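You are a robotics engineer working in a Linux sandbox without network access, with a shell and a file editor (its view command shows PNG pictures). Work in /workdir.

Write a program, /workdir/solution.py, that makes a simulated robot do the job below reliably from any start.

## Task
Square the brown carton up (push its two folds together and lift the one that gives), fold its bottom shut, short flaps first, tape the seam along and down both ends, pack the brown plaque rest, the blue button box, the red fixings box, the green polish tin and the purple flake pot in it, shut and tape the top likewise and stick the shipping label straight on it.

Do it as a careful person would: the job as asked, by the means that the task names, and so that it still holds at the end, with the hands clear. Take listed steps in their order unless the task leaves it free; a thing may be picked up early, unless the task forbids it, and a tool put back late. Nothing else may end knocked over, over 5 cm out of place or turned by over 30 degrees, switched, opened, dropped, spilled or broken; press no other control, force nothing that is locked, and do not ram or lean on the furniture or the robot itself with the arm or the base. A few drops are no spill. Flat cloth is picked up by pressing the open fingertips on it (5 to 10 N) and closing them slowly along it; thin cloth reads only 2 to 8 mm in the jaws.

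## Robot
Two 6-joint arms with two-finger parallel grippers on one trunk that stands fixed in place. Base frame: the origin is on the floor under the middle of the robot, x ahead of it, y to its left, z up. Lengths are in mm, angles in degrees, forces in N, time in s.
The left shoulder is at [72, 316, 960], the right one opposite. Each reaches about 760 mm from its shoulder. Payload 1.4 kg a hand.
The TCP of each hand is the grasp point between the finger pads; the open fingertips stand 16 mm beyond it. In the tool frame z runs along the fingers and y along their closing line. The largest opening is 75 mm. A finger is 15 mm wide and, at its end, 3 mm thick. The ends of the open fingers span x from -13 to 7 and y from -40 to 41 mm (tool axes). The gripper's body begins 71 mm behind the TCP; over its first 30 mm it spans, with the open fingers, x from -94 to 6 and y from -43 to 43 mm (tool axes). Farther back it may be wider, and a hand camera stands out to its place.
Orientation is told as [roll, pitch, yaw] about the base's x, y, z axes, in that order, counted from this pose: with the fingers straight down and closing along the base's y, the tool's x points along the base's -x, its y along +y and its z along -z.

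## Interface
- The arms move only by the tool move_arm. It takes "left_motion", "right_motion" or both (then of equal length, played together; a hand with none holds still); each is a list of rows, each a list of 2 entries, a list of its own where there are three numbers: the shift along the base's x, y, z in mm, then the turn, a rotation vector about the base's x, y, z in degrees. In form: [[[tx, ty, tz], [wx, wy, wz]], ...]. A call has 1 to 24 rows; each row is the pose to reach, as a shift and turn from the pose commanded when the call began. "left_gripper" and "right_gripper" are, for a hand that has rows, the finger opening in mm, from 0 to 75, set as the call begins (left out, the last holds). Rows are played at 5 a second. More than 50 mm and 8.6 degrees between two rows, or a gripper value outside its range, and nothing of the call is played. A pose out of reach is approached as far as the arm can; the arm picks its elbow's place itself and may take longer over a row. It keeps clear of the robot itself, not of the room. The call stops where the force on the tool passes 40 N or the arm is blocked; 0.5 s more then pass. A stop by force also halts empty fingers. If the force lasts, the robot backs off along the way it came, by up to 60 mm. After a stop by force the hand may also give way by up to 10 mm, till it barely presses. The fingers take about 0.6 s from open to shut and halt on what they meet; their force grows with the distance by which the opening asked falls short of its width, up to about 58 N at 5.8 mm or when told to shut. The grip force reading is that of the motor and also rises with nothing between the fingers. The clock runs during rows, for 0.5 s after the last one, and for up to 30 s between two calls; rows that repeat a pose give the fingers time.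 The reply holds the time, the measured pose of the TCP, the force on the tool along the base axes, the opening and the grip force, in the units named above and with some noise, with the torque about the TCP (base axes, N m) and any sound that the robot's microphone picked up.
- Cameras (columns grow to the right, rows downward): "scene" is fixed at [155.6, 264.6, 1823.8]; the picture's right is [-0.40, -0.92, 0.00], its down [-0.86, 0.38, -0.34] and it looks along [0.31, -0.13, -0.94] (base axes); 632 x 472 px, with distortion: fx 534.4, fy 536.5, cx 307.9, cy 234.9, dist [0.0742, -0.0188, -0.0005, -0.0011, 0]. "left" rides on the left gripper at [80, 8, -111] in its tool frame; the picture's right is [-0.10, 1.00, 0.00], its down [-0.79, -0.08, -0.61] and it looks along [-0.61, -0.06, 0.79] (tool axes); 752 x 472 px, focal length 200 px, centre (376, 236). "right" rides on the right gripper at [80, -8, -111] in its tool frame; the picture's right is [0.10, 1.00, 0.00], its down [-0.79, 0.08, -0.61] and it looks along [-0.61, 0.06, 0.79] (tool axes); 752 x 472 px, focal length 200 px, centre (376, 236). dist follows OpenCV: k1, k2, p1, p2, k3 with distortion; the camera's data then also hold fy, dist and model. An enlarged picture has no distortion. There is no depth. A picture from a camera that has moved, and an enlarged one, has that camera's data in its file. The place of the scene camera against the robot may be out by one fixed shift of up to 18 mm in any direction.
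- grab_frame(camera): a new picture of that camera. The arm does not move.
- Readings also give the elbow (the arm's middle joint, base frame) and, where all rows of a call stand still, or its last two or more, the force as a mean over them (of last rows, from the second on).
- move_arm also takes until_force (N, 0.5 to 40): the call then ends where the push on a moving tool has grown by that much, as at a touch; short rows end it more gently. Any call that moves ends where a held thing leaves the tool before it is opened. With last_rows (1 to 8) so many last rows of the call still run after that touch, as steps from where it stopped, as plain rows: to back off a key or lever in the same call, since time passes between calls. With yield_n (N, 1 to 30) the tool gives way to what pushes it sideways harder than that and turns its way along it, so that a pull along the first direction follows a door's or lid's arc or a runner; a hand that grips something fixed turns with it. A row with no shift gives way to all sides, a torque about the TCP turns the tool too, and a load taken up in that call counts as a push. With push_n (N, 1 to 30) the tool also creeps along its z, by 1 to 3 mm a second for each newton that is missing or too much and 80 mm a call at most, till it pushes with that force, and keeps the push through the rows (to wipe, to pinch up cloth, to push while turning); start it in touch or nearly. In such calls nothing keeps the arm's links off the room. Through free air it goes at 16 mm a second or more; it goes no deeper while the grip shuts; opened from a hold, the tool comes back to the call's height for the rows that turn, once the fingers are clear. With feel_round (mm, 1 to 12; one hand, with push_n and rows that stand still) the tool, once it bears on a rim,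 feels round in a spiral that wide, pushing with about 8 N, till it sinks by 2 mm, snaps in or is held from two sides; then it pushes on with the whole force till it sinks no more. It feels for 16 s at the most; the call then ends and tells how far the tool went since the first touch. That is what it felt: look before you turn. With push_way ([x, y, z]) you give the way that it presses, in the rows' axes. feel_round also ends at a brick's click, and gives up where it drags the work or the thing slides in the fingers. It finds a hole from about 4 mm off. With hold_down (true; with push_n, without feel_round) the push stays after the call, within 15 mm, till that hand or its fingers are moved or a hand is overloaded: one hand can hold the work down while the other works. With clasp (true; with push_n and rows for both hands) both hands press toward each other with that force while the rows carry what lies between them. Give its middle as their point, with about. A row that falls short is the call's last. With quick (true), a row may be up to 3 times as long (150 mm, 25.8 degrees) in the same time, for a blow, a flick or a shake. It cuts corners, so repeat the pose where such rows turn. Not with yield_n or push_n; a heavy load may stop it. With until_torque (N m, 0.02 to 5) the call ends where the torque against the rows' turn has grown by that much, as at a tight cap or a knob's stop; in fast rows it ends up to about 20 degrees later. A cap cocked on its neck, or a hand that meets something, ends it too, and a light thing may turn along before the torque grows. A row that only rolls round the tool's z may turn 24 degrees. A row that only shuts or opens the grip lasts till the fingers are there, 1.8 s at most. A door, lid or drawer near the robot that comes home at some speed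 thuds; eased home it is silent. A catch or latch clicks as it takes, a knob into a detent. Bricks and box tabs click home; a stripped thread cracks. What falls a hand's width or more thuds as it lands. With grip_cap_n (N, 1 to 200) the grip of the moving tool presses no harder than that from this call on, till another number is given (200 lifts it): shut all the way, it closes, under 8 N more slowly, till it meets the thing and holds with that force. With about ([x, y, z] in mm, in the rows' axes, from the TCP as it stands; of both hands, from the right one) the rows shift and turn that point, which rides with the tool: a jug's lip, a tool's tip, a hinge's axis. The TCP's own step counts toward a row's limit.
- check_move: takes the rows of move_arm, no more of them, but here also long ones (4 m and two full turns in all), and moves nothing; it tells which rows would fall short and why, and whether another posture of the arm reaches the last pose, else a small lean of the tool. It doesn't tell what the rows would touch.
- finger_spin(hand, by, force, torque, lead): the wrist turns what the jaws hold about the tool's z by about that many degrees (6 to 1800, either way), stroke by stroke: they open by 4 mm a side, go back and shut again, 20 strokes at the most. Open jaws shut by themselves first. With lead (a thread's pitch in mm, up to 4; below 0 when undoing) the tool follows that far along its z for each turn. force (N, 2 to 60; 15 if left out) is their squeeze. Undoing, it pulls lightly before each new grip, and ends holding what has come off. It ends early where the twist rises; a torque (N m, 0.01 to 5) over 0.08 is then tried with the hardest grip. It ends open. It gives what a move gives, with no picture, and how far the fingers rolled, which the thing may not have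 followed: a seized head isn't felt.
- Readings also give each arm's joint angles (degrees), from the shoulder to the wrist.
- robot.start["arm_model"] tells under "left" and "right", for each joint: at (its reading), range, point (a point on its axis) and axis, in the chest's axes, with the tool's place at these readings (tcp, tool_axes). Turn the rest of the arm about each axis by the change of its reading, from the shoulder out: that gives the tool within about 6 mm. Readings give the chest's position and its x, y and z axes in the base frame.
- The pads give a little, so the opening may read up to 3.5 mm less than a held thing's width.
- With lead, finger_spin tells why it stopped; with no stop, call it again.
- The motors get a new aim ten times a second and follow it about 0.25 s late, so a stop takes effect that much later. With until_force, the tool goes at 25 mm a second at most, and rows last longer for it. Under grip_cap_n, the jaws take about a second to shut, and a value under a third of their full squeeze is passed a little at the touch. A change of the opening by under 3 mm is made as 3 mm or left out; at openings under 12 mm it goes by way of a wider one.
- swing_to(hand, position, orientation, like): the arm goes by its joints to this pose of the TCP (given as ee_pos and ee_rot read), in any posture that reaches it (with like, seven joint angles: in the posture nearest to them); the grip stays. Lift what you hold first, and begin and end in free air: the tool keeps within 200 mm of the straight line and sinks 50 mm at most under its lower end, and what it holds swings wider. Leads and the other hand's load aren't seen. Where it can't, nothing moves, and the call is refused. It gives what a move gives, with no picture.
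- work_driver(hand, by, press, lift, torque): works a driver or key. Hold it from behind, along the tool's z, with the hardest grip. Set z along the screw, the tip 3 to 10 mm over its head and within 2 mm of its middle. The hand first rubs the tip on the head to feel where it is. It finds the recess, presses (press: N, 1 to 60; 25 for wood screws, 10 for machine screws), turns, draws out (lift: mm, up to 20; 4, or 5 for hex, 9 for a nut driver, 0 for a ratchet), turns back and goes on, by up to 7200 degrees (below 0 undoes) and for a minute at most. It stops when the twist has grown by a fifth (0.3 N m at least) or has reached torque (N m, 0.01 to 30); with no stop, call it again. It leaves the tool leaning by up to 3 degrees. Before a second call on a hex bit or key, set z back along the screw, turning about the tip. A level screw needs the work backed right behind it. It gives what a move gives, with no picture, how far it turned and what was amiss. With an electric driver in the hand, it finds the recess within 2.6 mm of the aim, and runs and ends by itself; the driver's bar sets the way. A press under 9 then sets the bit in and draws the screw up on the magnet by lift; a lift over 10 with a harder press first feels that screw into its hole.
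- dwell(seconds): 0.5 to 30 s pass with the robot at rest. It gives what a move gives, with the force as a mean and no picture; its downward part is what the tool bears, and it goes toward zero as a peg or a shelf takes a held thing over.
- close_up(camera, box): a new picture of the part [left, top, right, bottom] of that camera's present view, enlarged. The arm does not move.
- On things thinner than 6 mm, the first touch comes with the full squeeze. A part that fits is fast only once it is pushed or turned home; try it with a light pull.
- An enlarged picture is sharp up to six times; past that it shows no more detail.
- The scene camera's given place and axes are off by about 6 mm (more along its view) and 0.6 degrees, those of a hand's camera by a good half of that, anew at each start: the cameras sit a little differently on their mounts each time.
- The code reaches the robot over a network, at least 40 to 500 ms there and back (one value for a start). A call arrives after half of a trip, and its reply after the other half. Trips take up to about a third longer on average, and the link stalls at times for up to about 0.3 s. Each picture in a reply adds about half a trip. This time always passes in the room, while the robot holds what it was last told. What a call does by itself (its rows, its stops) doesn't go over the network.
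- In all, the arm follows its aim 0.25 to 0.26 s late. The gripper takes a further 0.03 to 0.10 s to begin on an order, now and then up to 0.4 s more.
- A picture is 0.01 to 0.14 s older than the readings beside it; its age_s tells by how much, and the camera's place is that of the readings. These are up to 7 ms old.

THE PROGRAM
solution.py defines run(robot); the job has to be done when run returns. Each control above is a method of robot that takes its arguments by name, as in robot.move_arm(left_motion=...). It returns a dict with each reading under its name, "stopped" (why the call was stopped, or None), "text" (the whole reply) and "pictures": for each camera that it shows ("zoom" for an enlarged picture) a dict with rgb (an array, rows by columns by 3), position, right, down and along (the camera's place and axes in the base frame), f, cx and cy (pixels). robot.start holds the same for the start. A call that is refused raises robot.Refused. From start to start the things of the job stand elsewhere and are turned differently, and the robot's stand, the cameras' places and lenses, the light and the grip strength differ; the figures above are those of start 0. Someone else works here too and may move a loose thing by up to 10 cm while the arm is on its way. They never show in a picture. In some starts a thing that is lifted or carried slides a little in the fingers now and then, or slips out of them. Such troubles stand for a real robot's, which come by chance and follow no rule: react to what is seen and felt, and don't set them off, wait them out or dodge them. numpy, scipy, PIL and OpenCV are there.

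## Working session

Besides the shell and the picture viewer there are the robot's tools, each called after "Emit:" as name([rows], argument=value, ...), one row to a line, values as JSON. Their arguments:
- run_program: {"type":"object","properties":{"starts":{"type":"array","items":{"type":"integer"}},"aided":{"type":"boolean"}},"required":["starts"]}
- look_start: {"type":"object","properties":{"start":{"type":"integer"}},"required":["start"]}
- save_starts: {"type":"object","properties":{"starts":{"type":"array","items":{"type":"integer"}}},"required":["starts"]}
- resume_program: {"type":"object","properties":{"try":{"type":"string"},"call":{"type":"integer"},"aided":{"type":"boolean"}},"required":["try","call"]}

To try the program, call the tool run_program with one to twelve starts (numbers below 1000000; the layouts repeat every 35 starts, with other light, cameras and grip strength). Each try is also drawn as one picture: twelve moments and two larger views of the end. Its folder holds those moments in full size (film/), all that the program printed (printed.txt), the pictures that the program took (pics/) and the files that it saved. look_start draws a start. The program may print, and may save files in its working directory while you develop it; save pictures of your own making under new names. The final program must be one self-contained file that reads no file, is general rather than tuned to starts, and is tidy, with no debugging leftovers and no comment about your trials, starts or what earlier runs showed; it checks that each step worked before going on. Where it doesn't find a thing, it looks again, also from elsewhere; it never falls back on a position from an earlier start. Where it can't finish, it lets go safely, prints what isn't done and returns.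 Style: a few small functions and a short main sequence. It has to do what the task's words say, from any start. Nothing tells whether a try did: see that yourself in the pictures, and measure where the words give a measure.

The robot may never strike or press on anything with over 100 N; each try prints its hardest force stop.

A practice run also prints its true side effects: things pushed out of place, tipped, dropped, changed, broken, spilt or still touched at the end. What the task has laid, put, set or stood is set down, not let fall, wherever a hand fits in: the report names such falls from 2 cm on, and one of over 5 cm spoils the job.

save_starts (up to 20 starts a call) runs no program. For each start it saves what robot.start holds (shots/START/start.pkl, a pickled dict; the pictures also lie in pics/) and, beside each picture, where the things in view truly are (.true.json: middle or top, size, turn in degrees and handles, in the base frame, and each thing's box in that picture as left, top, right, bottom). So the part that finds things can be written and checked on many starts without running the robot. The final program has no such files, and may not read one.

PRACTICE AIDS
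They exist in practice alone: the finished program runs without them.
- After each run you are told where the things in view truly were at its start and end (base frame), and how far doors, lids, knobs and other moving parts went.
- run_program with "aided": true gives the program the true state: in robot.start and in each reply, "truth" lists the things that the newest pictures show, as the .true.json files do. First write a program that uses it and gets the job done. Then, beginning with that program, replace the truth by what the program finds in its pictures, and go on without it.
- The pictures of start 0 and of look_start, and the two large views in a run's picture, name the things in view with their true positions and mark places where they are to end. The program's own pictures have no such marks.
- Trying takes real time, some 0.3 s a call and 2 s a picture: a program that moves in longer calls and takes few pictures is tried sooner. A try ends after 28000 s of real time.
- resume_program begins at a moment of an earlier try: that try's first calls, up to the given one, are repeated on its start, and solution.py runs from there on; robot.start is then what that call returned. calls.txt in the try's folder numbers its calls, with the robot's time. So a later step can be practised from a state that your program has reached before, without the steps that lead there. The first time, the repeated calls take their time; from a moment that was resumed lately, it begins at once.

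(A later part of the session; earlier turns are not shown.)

```bash
cd /workdir; ls; ls dev dev/src
```

```text
L
dev
pics
runs
shots
solution.py
start0
view
dev:
__pycache__
ba.py
c1.py
c2.py
c3.py
c4.py
c5.py
c6.py
cal_0.pkl
cal_29.pkl
cal_7.pkl
design.py
dry.py
ed.py
harness.py
k0.py
kin.py
lay.py
lib.py
mk.py
montage.py
off.py
p1.py
p2.py
sh.py
src
t1.py
t10.py
t2.py
t3.py
t4.py
t5.py
t6.py
t7.py
t8.py
t9.py
v1.py
v2.py
v3.py
v4.py
vis.py
xlib.py

dev/src:
1_core.py
2_calib.py
3_vision.py
4_steps.py
5_pack.py
9_main.py
```

```bash
cd /workdir/dev; cat src/1_core.py src/2_calib.py
```

```text
"""Erects, tapes, packs and labels a carton with two light arms.

Units are mm, degrees and N. Places are in the base frame, with heights counted from the table top.
"""
from collections import namedtuple

import cv2
import numpy as np
from scipy.optimize import least_squares
from scipy.sparse import coo_matrix
from scipy.sparse.csgraph import connected_components
from scipy.spatial.transform import Rotation

X, Y, Z = np.eye(3)
ZERO = np.zeros(3)
SIDE = {"left": 1, "right": -1}
DOWN = np.diag([-1.0, 1.0, -1.0])
TIP, TIP_EDGE = 16 * Z, 16 * Z + 7 * X


class Failed(Exception):
    """A step did not work."""


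class Stopped(Failed):
    """An arm ran into something."""


# ---------------------------------------------------------------- geometry

def vec(*values):
    return np.array(values, float)


def unit(v):
    return v / np.linalg.norm(v, axis=-1, keepdims=True)


def cos(angle):
    return np.cos(np.radians(angle))


def sin(angle):
    return np.sin(np.radians(angle))


def turn(rotation_vector):
    return Rotation.from_rotvec(rotation_vector, degrees=True).as_matrix()


def turn_of(matrix):
    return Rotation.from_matrix(matrix).as_rotvec(degrees=True)


def wrap(angle, period=360):
    return (angle + period / 2) % period - period / 2


class Place(namedtuple("Place", "x y yaw")):
    """Where a thing stands on the table."""

    @property
    def axes(self):
        return turn(self.yaw * Z)

    def at(self, x=0, y=0, z=0):
        return vec(self.x, self.y, 0) + self.axes @ vec(x, y, z)

    def moved(self, x=0, y=0, yaw=0):
        return Place(*self.at(x, y)[:2], self.yaw + yaw)

    def aim(self, point, axes, force=ZERO, at=TIP):
        return Aim(self.at(*point), self.axes @ axes, self.axes @ force, at)

    def near(self, other, distance, angle=180):
        return np.linalg.norm(self.at() - other.at()) <= distance and abs(wrap(self.yaw - other.yaw)) <= angle


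# ---------------------------------------------------------------- arm model

WRIST_TO_TCP = vec(44, 0, 166.3)
SHOULDER, UPPER_ARM, FOREARM, WRIST, ELBOW_BEND = 20, 264, 252.25, 74, 13.765
JOINT_LOW, JOINT_HIGH = vec(-146, -86, 25, -86, 5, -116), vec(171, 116, 173, 86, 175, 116)
JOINT_ROOM = vec(2, 2, 19, 3, 4, 3), vec(2, 2, 2, 3, 4, 3)
JOINT_STIFFNESS = vec(110, 110, 110, 17, 17, 14) * np.radians(1000)

# The tool's point `at` is to be at `point` and to push there with `force`.
Aim = namedtuple("Aim", "point axes force at", defaults=(ZERO, TIP))


def pointing(yaw=0, tilt=0, lean=0):
    """Tool axes: the fingers tilt from straight down toward `yaw`, and lean to the left of that."""
    return turn(yaw * Z) @ turn(lean * X) @ turn(-tilt * Y) @ DOWN


def chain(hand, q):
    """TCP, tool axes, and a point and the direction of each joint's axis."""
    s = SIDE[hand]
    out = vec(cos(q[0]), -s * sin(q[0]), 0)
    across = vec(-out[1], out[0], 0)
    pitch = q[1] + q[2] + q[3]
    links = [vec(60, 300 * s, 960), SHOULDER * out]
    for length, angle in ((UPPER_ARM, q[1]), (FOREARM, q[1] + q[2] - ELBOW_BEND), (WRIST, pitch), (0, 0)):
        links.append(length * (out * sin(angle) + Z * cos(angle)))
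    points = np.cumsum(links, axis=0)
    normal, ahead = out * cos(pitch) - Z * sin(pitch), out * sin(pitch) + Z * cos(pitch)
    z = ahead * sin(q[4]) - s * across * cos(q[4])
    y = across * sin(q[4]) + s * ahead * cos(q[4])
    c, r = cos(q[5]), -s * sin(q[5])
    tool = np.column_stack([c * normal + r * y, c * y - r * normal, z])
    return points[-1] + tool @ WRIST_TO_TCP, tool, points, np.array([-s * Z, across, across, across, -s * normal, -s * z])


def forward(hand, q):
    return chain(hand, q)[:2]


def inverse(hand, tcp, tool):
    s = SIDE[hand]
    wrist = tcp - tool @ WRIST_TO_TCP - vec(60, 300 * s, 960)
    azimuth = np.degrees(np.arctan2(wrist[1], wrist[0]))
    pitch, lean, roll = Rotation.from_matrix(turn(-azimuth * Z) @ tool).as_euler("YXZ", degrees=True)
    pitch = wrap(pitch - 150) + 150
    out, up = np.hypot(*wrist[:2]) - SHOULDER - WRIST * sin(pitch), wrist[2] - WRIST * cos(pitch)
    elbow = (out ** 2 + up ** 2 - UPPER_ARM ** 2 - FOREARM ** 2) / (2 * UPPER_ARM * FOREARM)
    elbow = np.degrees(np.arccos(np.clip(elbow, -1, 1)))
    lift = np.degrees(np.arctan2(out, up) - np.arctan2(FOREARM * sin(elbow), UPPER_ARM + FOREARM * cos(elbow)))
    elbow += ELBOW_BEND
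    return vec(-s * azimuth, lift, elbow, pitch - lift - elbow, 90 - s * lean, -s * roll)


def torques(hand, q, force, at):
    tcp, tool, points, directions = chain(hand, q)
    return (np.cross(tcp + tool @ at - points, force) * directions).sum(1)


def sag(hand, q):
    """Play and bending of the joints under the hand's weight."""
    lever = torques(hand, q, -Z, vec(-44, 0, -130))
    return vec(0, 0, 0, .2, .3, 0) * np.tanh(lever / 15) + vec(0, .3, .2, 0, 0, 0) * lever / 300


# ---------------------------------------------------------------- cameras

class View:
    """A picture with its camera's data."""
    joints, opening = None, 0

    def __init__(self, camera, picture):
        self.camera, self.rgb = camera, np.asarray(picture["rgb"], np.uint8)
        self.focal = vec(picture["f"], picture.get("fy", picture["f"]))
        self.centre = vec(picture["cx"], picture["cy"]) - .5
        self.lens = vec(*picture.get("dist", [0] * 5))
        self.size = vec(*self.rgb.shape[1::-1])
        self.eye = vec(*picture["position"])
        self.axes = Rotation.from_matrix(np.column_stack([picture[k] for k in ("right", "down", "along")])).as_matrix()

    def pixels(self, points):
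        d = (points - self.eye) @ self.axes
        depth = np.maximum(d[..., 2], 1e-3)
        x, y = d[..., 0] / depth, d[..., 1] / depth
        if self.lens.any():
            k1, k2, p1, p2, k3 = self.lens
            r = np.minimum(x * x + y * y, 1.5)
            gain = 1 + r * (k1 + r * (k2 + r * k3))
            x, y = x * gain + 2 * p1 * x * y + p2 * (r + 2 * x * x), y * gain + 2 * p2 * x * y + p1 * (r + 2 * y * y)
        return np.clip(np.stack([x, y], -1) * self.focal + self.centre, -1e4, 1e4).astype(np.float32)

    def shows(self, pixels):
        """Which pixels lie in the picture and are not hidden by the camera's own hand."""
        u, v = pixels[..., 0], pixels[..., 1]
        shown = (u >= 1) & (v >= 1) & (u <= self.size[0] - 2) & (v <= self.size[1] - 2)
        if self.camera in SIDE:
            x, y = (u - self.centre[0]) / self.focal[0], (v - self.centre[1]) / self.focal[1]
            shown &= (y < -.15) | (abs(x) > .17 + self.opening / 290 + .7 * y)
        return shown


def sample(image, pixels):
    return cv2.remap(image, pixels, None, cv2.INTER_LINEAR, borderMode=cv2.BORDER_REPLICATE)


# ---------------------------------------------------------------- the robot, with its errors taken out

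class Rig:
    def __init__(self, robot):
        self.robot, self.reply, self.heard = robot, robot.start, ""
        self.table = 740 * Z
        self.errors = {"left": np.zeros(12), "right": np.zeros(12), "scene": np.zeros(6)}
        self.load = {hand: (0, ZERO) for hand in SIDE}
        self.wide = {camera: View(camera, picture) for camera, picture in robot.start["pictures"].items()}
        self.mount = {}
        for hand in SIDE:
            tcp, tool = self.read_pose(hand)
            self.mount[hand] = tool.T @ (self.wide[hand].eye - tcp), tool.T @ self.wide[hand].axes
        self.take_over()

    def call(self, control, **arguments):
        try:
            reply = getattr(self.robot, control)(**arguments)
        except self.robot.Refused as refusal:
            raise Stopped(f"{control} was refused: {refusal}")
        if "left_ee_pos" in reply:
            self.reply = reply
        self.heard += " ".join(line for line in reply.get("text", "").split("\n") if "heard" in line)
        return reply

    def read_pose(self, hand):
        tool = Rotation.from_euler("xyz", self.reply[hand + "_ee_rot"], degrees=True).as_matrix() @ DOWN
        return vec(*self.reply[hand + "_ee_pos"]), tool

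    def read_joints(self, hand):
        return np.delete(self.reply[hand + "_joint angles"], 2)

    def width(self, hand):
        return self.reply[hand + "_width"]

    def true_pose(self, hand, q):
        tcp, tool = forward(hand, q + self.errors[hand][:6] + sag(hand, q))
        return tcp - self.table, tool

    def where(self, hand, at=TIP):
        tcp, tool = self.true_pose(hand, self.read_joints(hand))
        return tcp + tool @ at

    def posture(self, hand, q):
        tcp, tool = self.true_pose(hand, q)
        return Aim(tcp + tool @ TIP, tool)

    def take_over(self):
        """Goes on from where the arms are."""
        self.joints = {hand: self.read_joints(hand) for hand in SIDE}
        self.sent = {hand: self.read_pose(hand) for hand in SIDE}
        self.aim = {hand: self.posture(hand, self.joints[hand]) for hand in SIDE}
        self.adrift = True

    def room(self, hand, aim):
        """How far the joints stay from their limits at this aim."""
        q = inverse(hand, aim.point + self.table - aim.axes @ aim.at, aim.axes) - self.errors[hand][:6]
        return min((q - JOINT_LOW - JOINT_ROOM[0]).min(), (JOINT_HIGH - JOINT_ROOM[1] - q).min())

    def solve(self, hand, aim):
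        """The joint command for an aim. Out of reach, the tool leans and the point is kept."""
        point, offset = aim.point + self.table, self.errors[hand][:6]
        low, high = JOINT_LOW + JOINT_ROOM[0] + offset, JOINT_HIGH - JOINT_ROOM[1] + offset

        def miss(q):
            tcp, tool = forward(hand, q)
            return np.r_[tcp + tool @ aim.at - point, .3 * turn_of(tool @ aim.axes.T)]

        q = inverse(hand, point - aim.axes @ aim.at, aim.axes)
        if (q < low).any() or (q > high).any():
            q = least_squares(miss, np.clip(q, low + 1, high - 1), bounds=(low, high), ftol=1e-4).x
        weight, middle = self.load[hand]
        give = (torques(hand, q, aim.force, aim.at) + torques(hand, q, weight * Z, middle)) / JOINT_STIFFNESS
        return np.clip(q - offset - sag(hand, q) + give, JOINT_LOW, JOINT_HIGH)

    def play(self, paths, grip=None, rest=0, **options):
        """Runs through lists of joint commands, of one length for both hands."""
        rows = {hand: [] for hand in paths}
        for goals in zip(*paths.values()):
            count = 1
            while True:
                leg = {hand: [forward(hand, q) for q in np.linspace(self.joints[hand], goal, count + 1)]
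                       for hand, goal in zip(paths, goals)}
                longest = max(stride(a, b, 44, 8) for poses in leg.values() for a, b in zip(poses, poses[1:]))
                if longest <= 1:
                    break
                count = int(np.ceil(count * longest))
            for hand, goal in zip(paths, goals):
                rows[hand] += leg[hand][1:]
                self.joints[hand] = goal
        rows = {hand: poses + poses[-1:] * rest for hand, poses in rows.items()}
        for first in range(0, max(map(len, rows.values())), 24):
            arguments = dict(options)
            for hand in rows:
                (tcp, tool), part = self.sent[hand], rows[hand][first:first + 24]
                arguments[hand + "_motion"] = [[(p - tcp).tolist(), turn_of(r @ tool.T).tolist()] for p, r in part]
                if grip is not None and first == 0:
                    arguments[hand + "_gripper"] = float(grip)
                self.sent[hand] = part[-1]
            self.check(self.call("move_arm", **arguments))

    def check(self, reply):
        self.adrift |= "out of reach" in reply["text"]
        if reply["stopped"]:
            self.take_over()
            raise Stopped(reply["stopped"])

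    def move(self, left=(), right=(), step=40, **options):
        """Moves along straight lines through each hand's aims, by at most `step` a row."""
        ways = {hand: way for hand, way in zip(SIDE, (left, right)) if way}
        paths = {hand: [] for hand in ways}
        for i in range(max(map(len, ways.values()))):
            legs = {}
            for hand, way in ways.items():
                old, new = self.aim[hand], way[min(i, len(way) - 1)]
                legs[hand] = old._replace(point=old.point + old.axes @ (new.at - old.at)), new
                self.aim[hand] = new
            count = max(1, int(np.ceil(max(stride(*leg, step, 7) for leg in legs.values()))))
            for hand, leg in legs.items():
                paths[hand] += [self.solve(hand, between(*leg, (k + 1) / count)) for k in range(count)]
        self.play(paths, **options)

    def both(self, aim, stages, **options):
        """Moves both hands through aim(hand, *stage)."""
        self.move(*([aim(hand, *stage) for stage in stages] for hand in SIDE), **options)

    def swing(self, grip=None, rest=0, **aims):
        """Goes through free air by the joints."""
        self.aim.update(aims)
        self.play({hand: [self.solve(hand, aim)] for hand, aim in aims.items()}, grip, rest)

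    def grip(self, hand, opening, force=200):
        self.move(**{hand: [self.aim[hand]]}, grip=opening, grip_cap_n=force, rest=4)
        return self.width(hand)

    def wait(self, seconds):
        self.call("dwell", seconds=seconds)

    def shifted(self, hand, *shifts):
        return [self.aim[hand]._replace(point=self.aim[hand].point + shift, force=ZERO) for shift in shifts]

    def settle(self):
        """After a stop, makes the commanded poses known again by absolute moves on the spot."""
        if self.adrift:
            self.adrift = False
            for hand, q in self.joints.items():
                tcp, tool = self.sent[hand] = forward(hand, q)
                angles = Rotation.from_matrix(tool @ DOWN).as_euler("xyz", degrees=True)
                self.check(self.call("swing_to", hand=hand, position=tcp.tolist(), orientation=angles.tolist(),
                                     like=np.insert(q, 2, 0).tolist()))

    def camera_pose(self, camera, q, errors):
        if camera == "scene":
            return self.wide[camera].eye + errors[:3] - self.table, turn(errors[3:]) @ self.wide[camera].axes
        tcp, tool = forward(camera, q + errors[:6] + sag(camera, q))
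        eye, frame = self.mount[camera]
        return tcp + tool @ (eye + errors[6:9]) - self.table, tool @ turn(errors[9:]) @ frame

    def look(self, camera, points=None):
        """A new picture, enlarged to the part that holds these points."""
        q = self.read_joints(camera) if camera in SIDE else None
        eye, frame = self.camera_pose(camera, q, self.errors[camera])
        if points is None:
            view = View(camera, self.call("grab_frame", camera=camera)["pictures"][camera])
        else:
            wide, d = self.wide[camera], (points - eye) @ frame
            pixels = np.clip(d[:, :2] / np.maximum(d[:, 2:], 1) * wide.focal + wide.centre, 0, wide.size)
            half = wide.size * np.clip((np.ptp(pixels, axis=0) / wide.size).max(), 1 / 6, .98) / 2
            middle = np.clip((pixels.min(0) + pixels.max(0)) / 2, half, wide.size - half)
            box = np.r_[middle - half, middle + half].astype(int).tolist()
            view = View(camera, self.call("close_up", camera=camera, box=box)["pictures"]["zoom"])
        view.eye, view.axes, view.joints, view.opening = eye, frame, q, self.reply.get(camera + "_width", 0)
        return view


def stride(a, b, distance, angle):
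    return max(np.linalg.norm(b[0] - a[0]) / distance, np.linalg.norm(turn_of(b[1] @ a[1].T)) / angle)


def between(a, b, share):
    return Aim(a.point + share * (b.point - a.point), turn(share * turn_of(b.axes @ a.axes.T)) @ a.axes,
               a.force + share * (b.force - a.force), b.at)


# ---------------------------------------------------------------- self-calibration

SURVEY = [(-25, 35, 70, 65, 55, 5), (-15, -15, 135, 25, 75, -90), (15, 15, 100, 60, 75, -95),
          (35, 15, 110, 55, 130, -105), (30, -15, 135, 10, 120, -100), (35, -10, 75, 60, 105, -95),
          (5, 20, 75, 75, 70, 35), (15, 35, 70, 70, 105, 80), (5, 25, 100, 55, 40, 95), (0, 15, 130, -25, 40, 100)]
ARM_ERRORS = [2, .3, .3, 3, 3, 3] + [3] * 3 + [.3] * 3
SCENE_ERRORS = [15] * 3 + [1] * 3
FEATURE_PLANES = [(vec(800, 650, 17), -X, 1300, 620), (vec(870, 400, 310), -unit(vec(.53, 0, 1)), 900, 420)]


def features(view, corner, down, width, height):
    """SIFT features of the view as redrawn on a plane: place on it, descriptor, and ray in the camera."""
    pixels = view.pixels(corner - np.arange(width)[None, :, None] * Y + np.arange(height)[:, None, None] * down)
    grey = sample(cv2.cvtColor(view.rgb, cv2.COLOR_RGB2GRAY), pixels)
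    a, b = np.gradient(pixels[::4, ::4], 4, axis=(0, 1))
    sharp = abs(a[..., 0] * b[..., 1] - a[..., 1] * b[..., 0]) > .2 * np.sqrt((a * a + b * b).sum(-1))
    mask = cv2.erode(np.uint8(sharp & view.shows(pixels[::4, ::4])), np.ones((5, 5)))
    sift = cv2.SIFT_create(contrastThreshold=.015, edgeThreshold=8)
    found = sift.detect(grey, cv2.resize(mask, (width, height)))
    keys = {(round(k.pt[0]), round(k.pt[1])): k for k in found if 2.5 < k.size < 16}.values()
    if len(keys) < 3:
        return None
    for key in keys:
        key.angle = 0
    keys, descriptors = sift.compute(grey, list(keys))
    spots = np.array([key.pt for key in keys]) - .25
    return spots, descriptors, unit((corner - spots[:, :1] * Y + spots[:, 1:] * down - view.eye) @ view.axes)


def distances(a, b):
    return np.sqrt(np.maximum((a * a).sum(1)[:, None] + (b * b).sum(1) - 2 * a @ b.T, 0))


def matches(a, b):
    """Pairs of features that look alike and whose neighbours moved alike."""
    unlike = np.where(distances(a[0], b[0]) < 110, distances(a[1], b[1]), 1e4)
    partner, ranked = unlike.argmin(1), np.sort(unlike, axis=1)
    mutual = unlike.argmin(0)[partner] == np.arange(len(partner))
    own = np.flatnonzero(mutual & (ranked[:, 0] < np.minimum(.6 * ranked[:, 1], 200)))
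    shift, apart = a[0][own] - b[0][partner[own]], distances(a[0][own], a[0][own])
    own = own[((distances(shift, shift) < 1.5 + .08 * apart) & (apart < 90)).sum(1) >= 3]
    return np.column_stack([own, partner[own]])


def sightings(views):
    """For features seen three times or more: index of the view, index of the feature, ray."""
    seen_in, rays, pairs = [], [], [np.zeros((0, 2), int)]
    for plane in FEATURE_PLANES:
        earlier = []
        for i, view in enumerate(views):
            found = features(view, *plane)
            if found:
                pairs += [matches(found, other) + (len(rays), first) for first, other in earlier]
                earlier.append((len(rays), found))
                rays += list(found[2])
                seen_in += [i] * len(found[2])
    pairs = np.concatenate(pairs)
    if len(pairs) < 100:
        raise Failed("the cameras show too little to calibrate the arms")
    feature = connected_components(coo_matrix((np.ones(len(pairs)), pairs.T), (len(rays),) * 2), directed=False)[1]
    keep = np.bincount(feature)[feature] >= 3
    return np.array(seen_in)[keep], np.unique(feature[keep], return_inverse=True)[1], np.array(rays)[keep]


def sums(index, values):
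    total = np.zeros((index.max() + 1,) + values.shape[1:])
    np.add.at(total, index, values)
    return total


def across(directions):
    return np.eye(3) - directions[:, :, None] * directions[:, None, :]


def triangulate(feature, eyes, rays, weight, tolerance):
    """Points nearest to their rays, with a robust weight for each ray."""
    for _ in range(3):
        pull = across(rays) * weight[:, None, None]
        points = np.linalg.solve(sums(feature, pull) + 1e-9 * np.eye(3), sums(feature, pull @ eyes[..., None]))[..., 0]
        reach = np.maximum(np.linalg.norm(points[feature] - eyes, axis=1), 100)
        miss = 1000 * np.linalg.norm(unit(points[feature] - eyes) - rays, axis=1)
        weight = (1000 / reach / (1 + (miss / tolerance) ** 2)) ** 2
    return points, weight, reach, miss


def adjust(rig, views):
    """Bundle adjustment of joint offsets and camera mounts. Gives the well-seen feature points."""
    seen_in, feature, rays = sightings(views)
    spread = vec(*ARM_ERRORS * 2, *SCENE_ERRORS, *[.1] * 6 * len(views))
    columns = {"left": np.arange(12), "right": np.arange(12, 24), "scene": np.arange(24, 30)}
    state, weight = np.zeros(len(spread)), np.ones(len(rays))
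    for tolerance in (40, 20, 10, 10, 5, 5, 3, 3, 3, 2, 2, 2):
        poses, slopes = [], np.zeros((len(views), 6, len(state)))
        for i, view in enumerate(views):
            shared, own = columns[view.camera], np.arange(6) + 30 + 6 * i
            errors = state[shared]
            errors[:6] += state[own] * (view.camera in SIDE)
            poses.append(rig.camera_pose(view.camera, view.joints, errors))
            for column, nudge in zip(shared, np.eye(len(shared)) / 100):
                eye, frame = rig.camera_pose(view.camera, view.joints, errors + nudge)
                slopes[i, :, column] = 100 * np.r_[eye - poses[i][0], np.radians(turn_of(frame @ poses[i][1].T))]
            slopes[i][:, own] = slopes[i][:, shared[:6]] * (view.camera in SIDE)
        eyes, frames = (np.array(part)[seen_in] for part in zip(*poses))
        directions = (frames @ rays[..., None])[..., 0]
        points, weight, reach, miss = triangulate(feature, eyes, directions, weight, tolerance)
        towards = unit(points[feature] - eyes)
        by_point, root = across(towards), np.sqrt(weight)[:, None, None]
        by_pose = np.concatenate([-by_point, np.cross(np.eye(3), directions[:, None]) * reach[:, None, None]], 2)
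        system = root * np.concatenate([by_pose @ slopes[seen_in], ((towards - directions) * reach[:, None])[..., None]], 2)
        stiffness = sums(feature, by_point * root ** 2) + 1e-9 * np.eye(3)
        system -= root * by_point @ np.linalg.solve(stiffness, sums(feature, root * by_point @ system))[feature]
        system = system.reshape(-1, len(state) + 1)
        normal = system.T @ system
        state -= np.linalg.solve(normal[:-1, :-1] + np.diag(spread ** -2), normal[:-1, -1] + state / spread ** 2)
    if np.median(miss) > 5:
        raise Failed("the pictures do not agree with the arms' readings")
    rig.errors = {camera: state[index] for camera, index in columns.items()}
    return points[np.linalg.inv(stiffness)[:, 2, 2] < 1]


def survey(rig):
    """Pictures of the table from many postures of both arms."""
    views = []
    for q in SURVEY:
        rig.swing(grip=0, rest=2, **{hand: rig.posture(hand, vec(*q)) for hand in SIDE})
        rig.settle()
        views += [rig.look(hand) for hand in SIDE]
    stand_back(rig)
    views += [rig.look(camera) for camera in ("left", "right", "scene")]
    return views + [rig.look("scene", np.array([(x, y + side, 0) for x in (300, 750) for side in (-200, 200)]))
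                    for y in (-380, 0, 380)]


def watching(hand, y=0):
    return Aim(vec(320, y + 290 * SIDE[hand], 290), pointing(-50 * SIDE[hand], 35))


def stand_back(rig, y=0):
    rig.swing(rest=1, **{hand: watching(hand, y) for hand in SIDE})
    rig.settle()
```

```bash
cd /workdir/dev; cat src/3_vision.py
```

```text
# ---------------------------------------------------------------- shapes: lists of (corners, colour)

def rectangle(length, width, z, x=0, y=0, colour=None):
    return vec(x, y, z) + vec((1, 1, 0), (-1, 1, 0), (-1, -1, 0), (1, -1, 0)) * (length / 2, width / 2, 0), colour


def disc(length, width, z, x=0, y=0, colour=None):
    return vec(*[(x + length / 2 * cos(a), y + width / 2 * sin(a), z) for a in range(0, 360, 15)]), colour


def line(*ends):
    return vec(*ends), None


LENGTH, WIDTH, DEPTH, FLAP, CARD = 240, 170, 101, 85, 3.5
BOARD, GUN_HEIGHT, LABEL_HEIGHT = 15, 44, 90
OPEN, SHUT = (0, 0), (90, 90)
WHITE, DARK, RED, ORANGE = (238, 234, 230), (75, 72, 72), (215, 60, 45), (205, 120, 45)

FLAT_CARTON = [rectangle(271, 410, 11), line((50, 35, 13), (135, 35, 13)), line((-50, 35, 13), (-135, 35, 13))]
PACKING_BOARD = [rectangle(340, 280, BOARD, colour=DARK)]
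GUN = [disc(108, 108, 68, 39, 10, ORANGE), disc(108, 108, 20, 39, 10), disc(74, 74, 71, 39, 10, RED),
       disc(24, 24, 69, 142, -47), rectangle(121, 21, 58, -92.5, -18, RED), rectangle(121, 21, 30, -92.5, -18)]

Item = namedtuple("Item", "name outline length width height top side")
ITEMS = [Item("brown plaque rest", rectangle, 130, 42, 24, (125, 85, 60), (90, 55, 40)),
         Item("blue button box", rectangle, 100, 56, 28, (75, 98, 140), (45, 62, 95)),
         Item("red fixings box", rectangle, 62, 42, 30, (235, 85, 70), (165, 45, 35)),
         Item("green polish tin", disc, 52, 52, 22, (70, 170, 105), None),
         Item("purple flake pot", disc, 43, 43, 38, WHITE, (85, 60, 115))]


def item_shape(item, floor=BOARD):
    return [item.outline(item.length, item.width, floor + z, colour=colour)
            for z, colour in ((item.height, item.top), (0, item.side))]


def label_shape(height):
    return [rectangle(114, 76, height, colour=WHITE)]


def standing(floor, upper=OPEN, shear=90):
    """The carton with its length along y and its walls from `floor` up; `upper` holds the short and long flaps' folds."""
    short, long = (WIDTH + CARD) / 2 * vec(sin(shear), -cos(shear), 0), (LENGTH + CARD) / 2 * Y
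    ring = vec(short + long, long - short, -short - long, short - long) + (floor + DEPTH) * Z
    faces = []
    for a, b, fold in zip(ring, np.roll(ring, -1, 0), upper * 2):
        flap = FLAP * (np.cross(Z, unit(b - a)) * sin(fold) + Z * cos(fold))
        faces += [(vec(a, b, b + way, a + way), None) for way in (-(floor + DEPTH) * Z, flap)]
    return faces


def lying(faces, middle, shear=90):
    """The standing carton, tipped toward the robot; the height `middle` comes to x = 0."""
    return [((corners - middle * Z) @ turn(90 * Y) + (WIDTH / 2 * sin(shear) + CARD) * Z - WIDTH / 2 * cos(shear) * Y, None)
            for corners, _ in faces]


# ---------------------------------------------------------------- finding things

def overhead(views, height, middle=(480, 0), reach=(400, 720), size=2):
    """The median of all views, redrawn from straight above for things of this height."""
    rows, columns = (np.arange(-r, r + size, size) for r in reach)
    grid = np.stack(np.broadcast_arrays(middle[0] - rows[:, None], middle[1] - columns, height), -1)
    layers, count = [], 0
    for view in views:
        pixels = view.pixels(grid)
        shown = view.shows(pixels)[..., None]
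        layers.append(np.where(shown, sample(view.rgb, pixels), 255))
        count = count + shown
    rgb = np.take_along_axis(np.sort(layers, axis=0), count[None] // 2, axis=0)[0]
    return View("overhead", dict(rgb=rgb, position=(*middle, height + 1e5), right=-Y, down=-X, along=-Z,
                                 f=1e5 / size, cx=len(columns) / 2, cy=len(rows) / 2))


def blurred(image, sigma):
    return cv2.GaussianBlur(image, (0, 0), max(sigma, .7))


def edge_field(rgb):
    """Direction (as a doubled angle) and local distinctness of edges."""
    tones = blurred(np.sqrt(np.float32(rgb)), 1)
    down, right = np.gradient(tones - .6 * tones.mean(2, keepdims=True), axis=(0, 1))
    energy = (right ** 2 + down ** 2).sum(2)
    field = np.dstack([(right ** 2 - down ** 2).sum(2), 2 * (right * down).sum(2)])
    return field / (blurred(energy, 3) + 4 * np.median(energy) + 1e-4)[..., None]


def hue(rgb):
    total = np.sum(rgb, -1, keepdims=True, dtype=np.float32) + 30
    return np.concatenate([np.float32(rgb) / total, .15 * np.log(total)], -1)


def unhidden(points, eye, faces):
    seen, rays = np.ones(len(points), bool), unit(eye - points)
    for corners, _ in faces:
        if len(corners) > 2:
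            sides = unit(np.roll(corners, -1, 0) - corners)
            normal = unit(np.cross(sides[0], sides[1]))
            reach = (corners[0] - points) @ normal / (rays @ normal + 1e-9)
            inset = np.cross(sides, (points + rays * reach[:, None])[:, None] - corners) @ normal
            seen &= (reach < 2) | (inset.min(1) < 2)
    return seen


def evidence(view, faces, place, grain):
    """What the view should show of a shape near this place: (points, their tangents or None, map to read them in)."""
    eye = (view.eye - place.at()) @ place.axes
    blur = .6 * grain * view.focal[0] / np.linalg.norm(eye - faces[0][0].mean(0))
    sides = [(a, b - a) for corners, _ in faces for a, b in zip(corners, np.roll(corners, -1, 0))]
    spacing = sum(np.linalg.norm(side) for _, side in sides) / (150 if grain > 4 else 500)
    points, tangents = np.swapaxes([(a + side * (i + .5) / n, unit(side)) for a, side in sides
                                    for n in [1 + int(np.linalg.norm(side) / spacing)] for i in range(n)], 0, 1)
    seen = unhidden(points, eye, faces)
    yield points[seen], tangents[seen], blurred(edge_field(view.rgb), blur) * max(1, blur / 1.5)
    for corners, colour in faces:
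        if colour:
            rim = np.r_[corners, (corners + np.roll(corners, 1, 0)) / 2] if len(corners) == 4 else corners[::2]
            points = np.concatenate([rim + share * (rim.mean(0) - rim) for share in (.15, .3, .6)])
            alike = np.exp(-((hue(view.rgb) - hue(colour)) ** 2).sum(2) / .09 ** 2)
            yield points[unhidden(points, eye, faces)], None, blurred(alike, blur)


def search(views, faces, guess, reach, twist, grain):
    """The best of the places on a grid round the guess, and how well the views bear it out."""
    radius = max(np.hypot(*corners[:, :2].T).max() for corners, _ in faces)
    xs, ys, yaws = (np.linspace(-r, r, 1 + 2 * int(np.ceil(r / step)))
                    for r, step in ((reach, grain), (reach, grain), (twist, np.degrees(1.3 * grain / radius))))
    shifts = np.stack(np.meshgrid(xs, ys, 0), -1).reshape(-1, 1, 3) + guess.at()
    totals, counts = np.zeros((2, len(yaws), len(shifts))), np.ones((2, len(yaws), len(shifts)))
    for view in views:
        for points, tangents, chart in evidence(view, faces, guess, grain):
            for i, yaw in enumerate(yaws if len(points) else []):
                frame = turn((guess.yaw + yaw) * Z).T
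                pixels = view.pixels(points @ frame + shifts)
                values, shown = sample(chart, pixels), view.shows(pixels)
                if tangents is not None:
                    u, v = unit(view.pixels((points + tangents) @ frame + guess.at()) - pixels[len(shifts) // 2] + 1e-6).T
                    values = values[..., 0] * (v * v - u * u) - values[..., 1] * 2 * u * v
                totals[int(tangents is None), i] += (values * shown).sum(1)
                counts[int(tangents is None), i] += shown.sum(1)
    scores = (totals / counts.max((1, 2), keepdims=True)).sum(0)
    i, k = np.unravel_index(scores.argmax(), scores.shape)
    return Place(*shifts[k, 0, :2], guess.yaw + yaws[i]), scores[i, k]


def fit(views, faces, guess, reach, twist):
    """Where the shape lies, within `reach` and `twist` of the guess, and how sure that is."""
    radius = max(np.hypot(*corners[:, :2].T).max() for corners, _ in faces)
    for grain in (7, 2.3, .7):
        guess, score = search(views, faces, guess, reach, twist, grain)
        reach, twist = 1.3 * grain, min(twist, np.degrees(1.7 * grain / radius))
    return guess, score


def best_fit(views, shapes, guess, reach, twist):
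    """Of a thing's possible shapes by state: the state that the views show, the place, and how sure that is."""
    return max(((state, *fit(views, faces, guess, reach, twist)) for state, faces in shapes.items()), key=lambda f: f[2])


def locate(rig, name, shapes, guess, hands=SIDE, reach=115, twist=15):
    """Looks for a thing near the guess, then more widely and from elsewhere. Gives its state and its place."""
    faces = sum(shapes.values(), [])
    corners = np.concatenate([corners for corners, _ in faces]) @ guess.axes.T + guess.at()
    for shift in (vec(-30, 0, 50), vec(70, 0, 20), None):
        region = np.concatenate([corners + .7 * reach * way for way in (X, -X, Y, -Y)])
        state, place, score = best_fit([rig.look(camera, region) for camera in ("scene", *hands)], shapes, guess, reach, twist)
        if score > (.8 if any(colour for _, colour in faces) else .4):
            return state, place
        if shift is not None:
            rig.move(**{hand: rig.shifted(hand, shift) for hand in hands}, rest=1)
            reach, twist = reach + 60, min(2.5 * twist, 90)
    raise Failed(f"the {name} is not to be seen")
```

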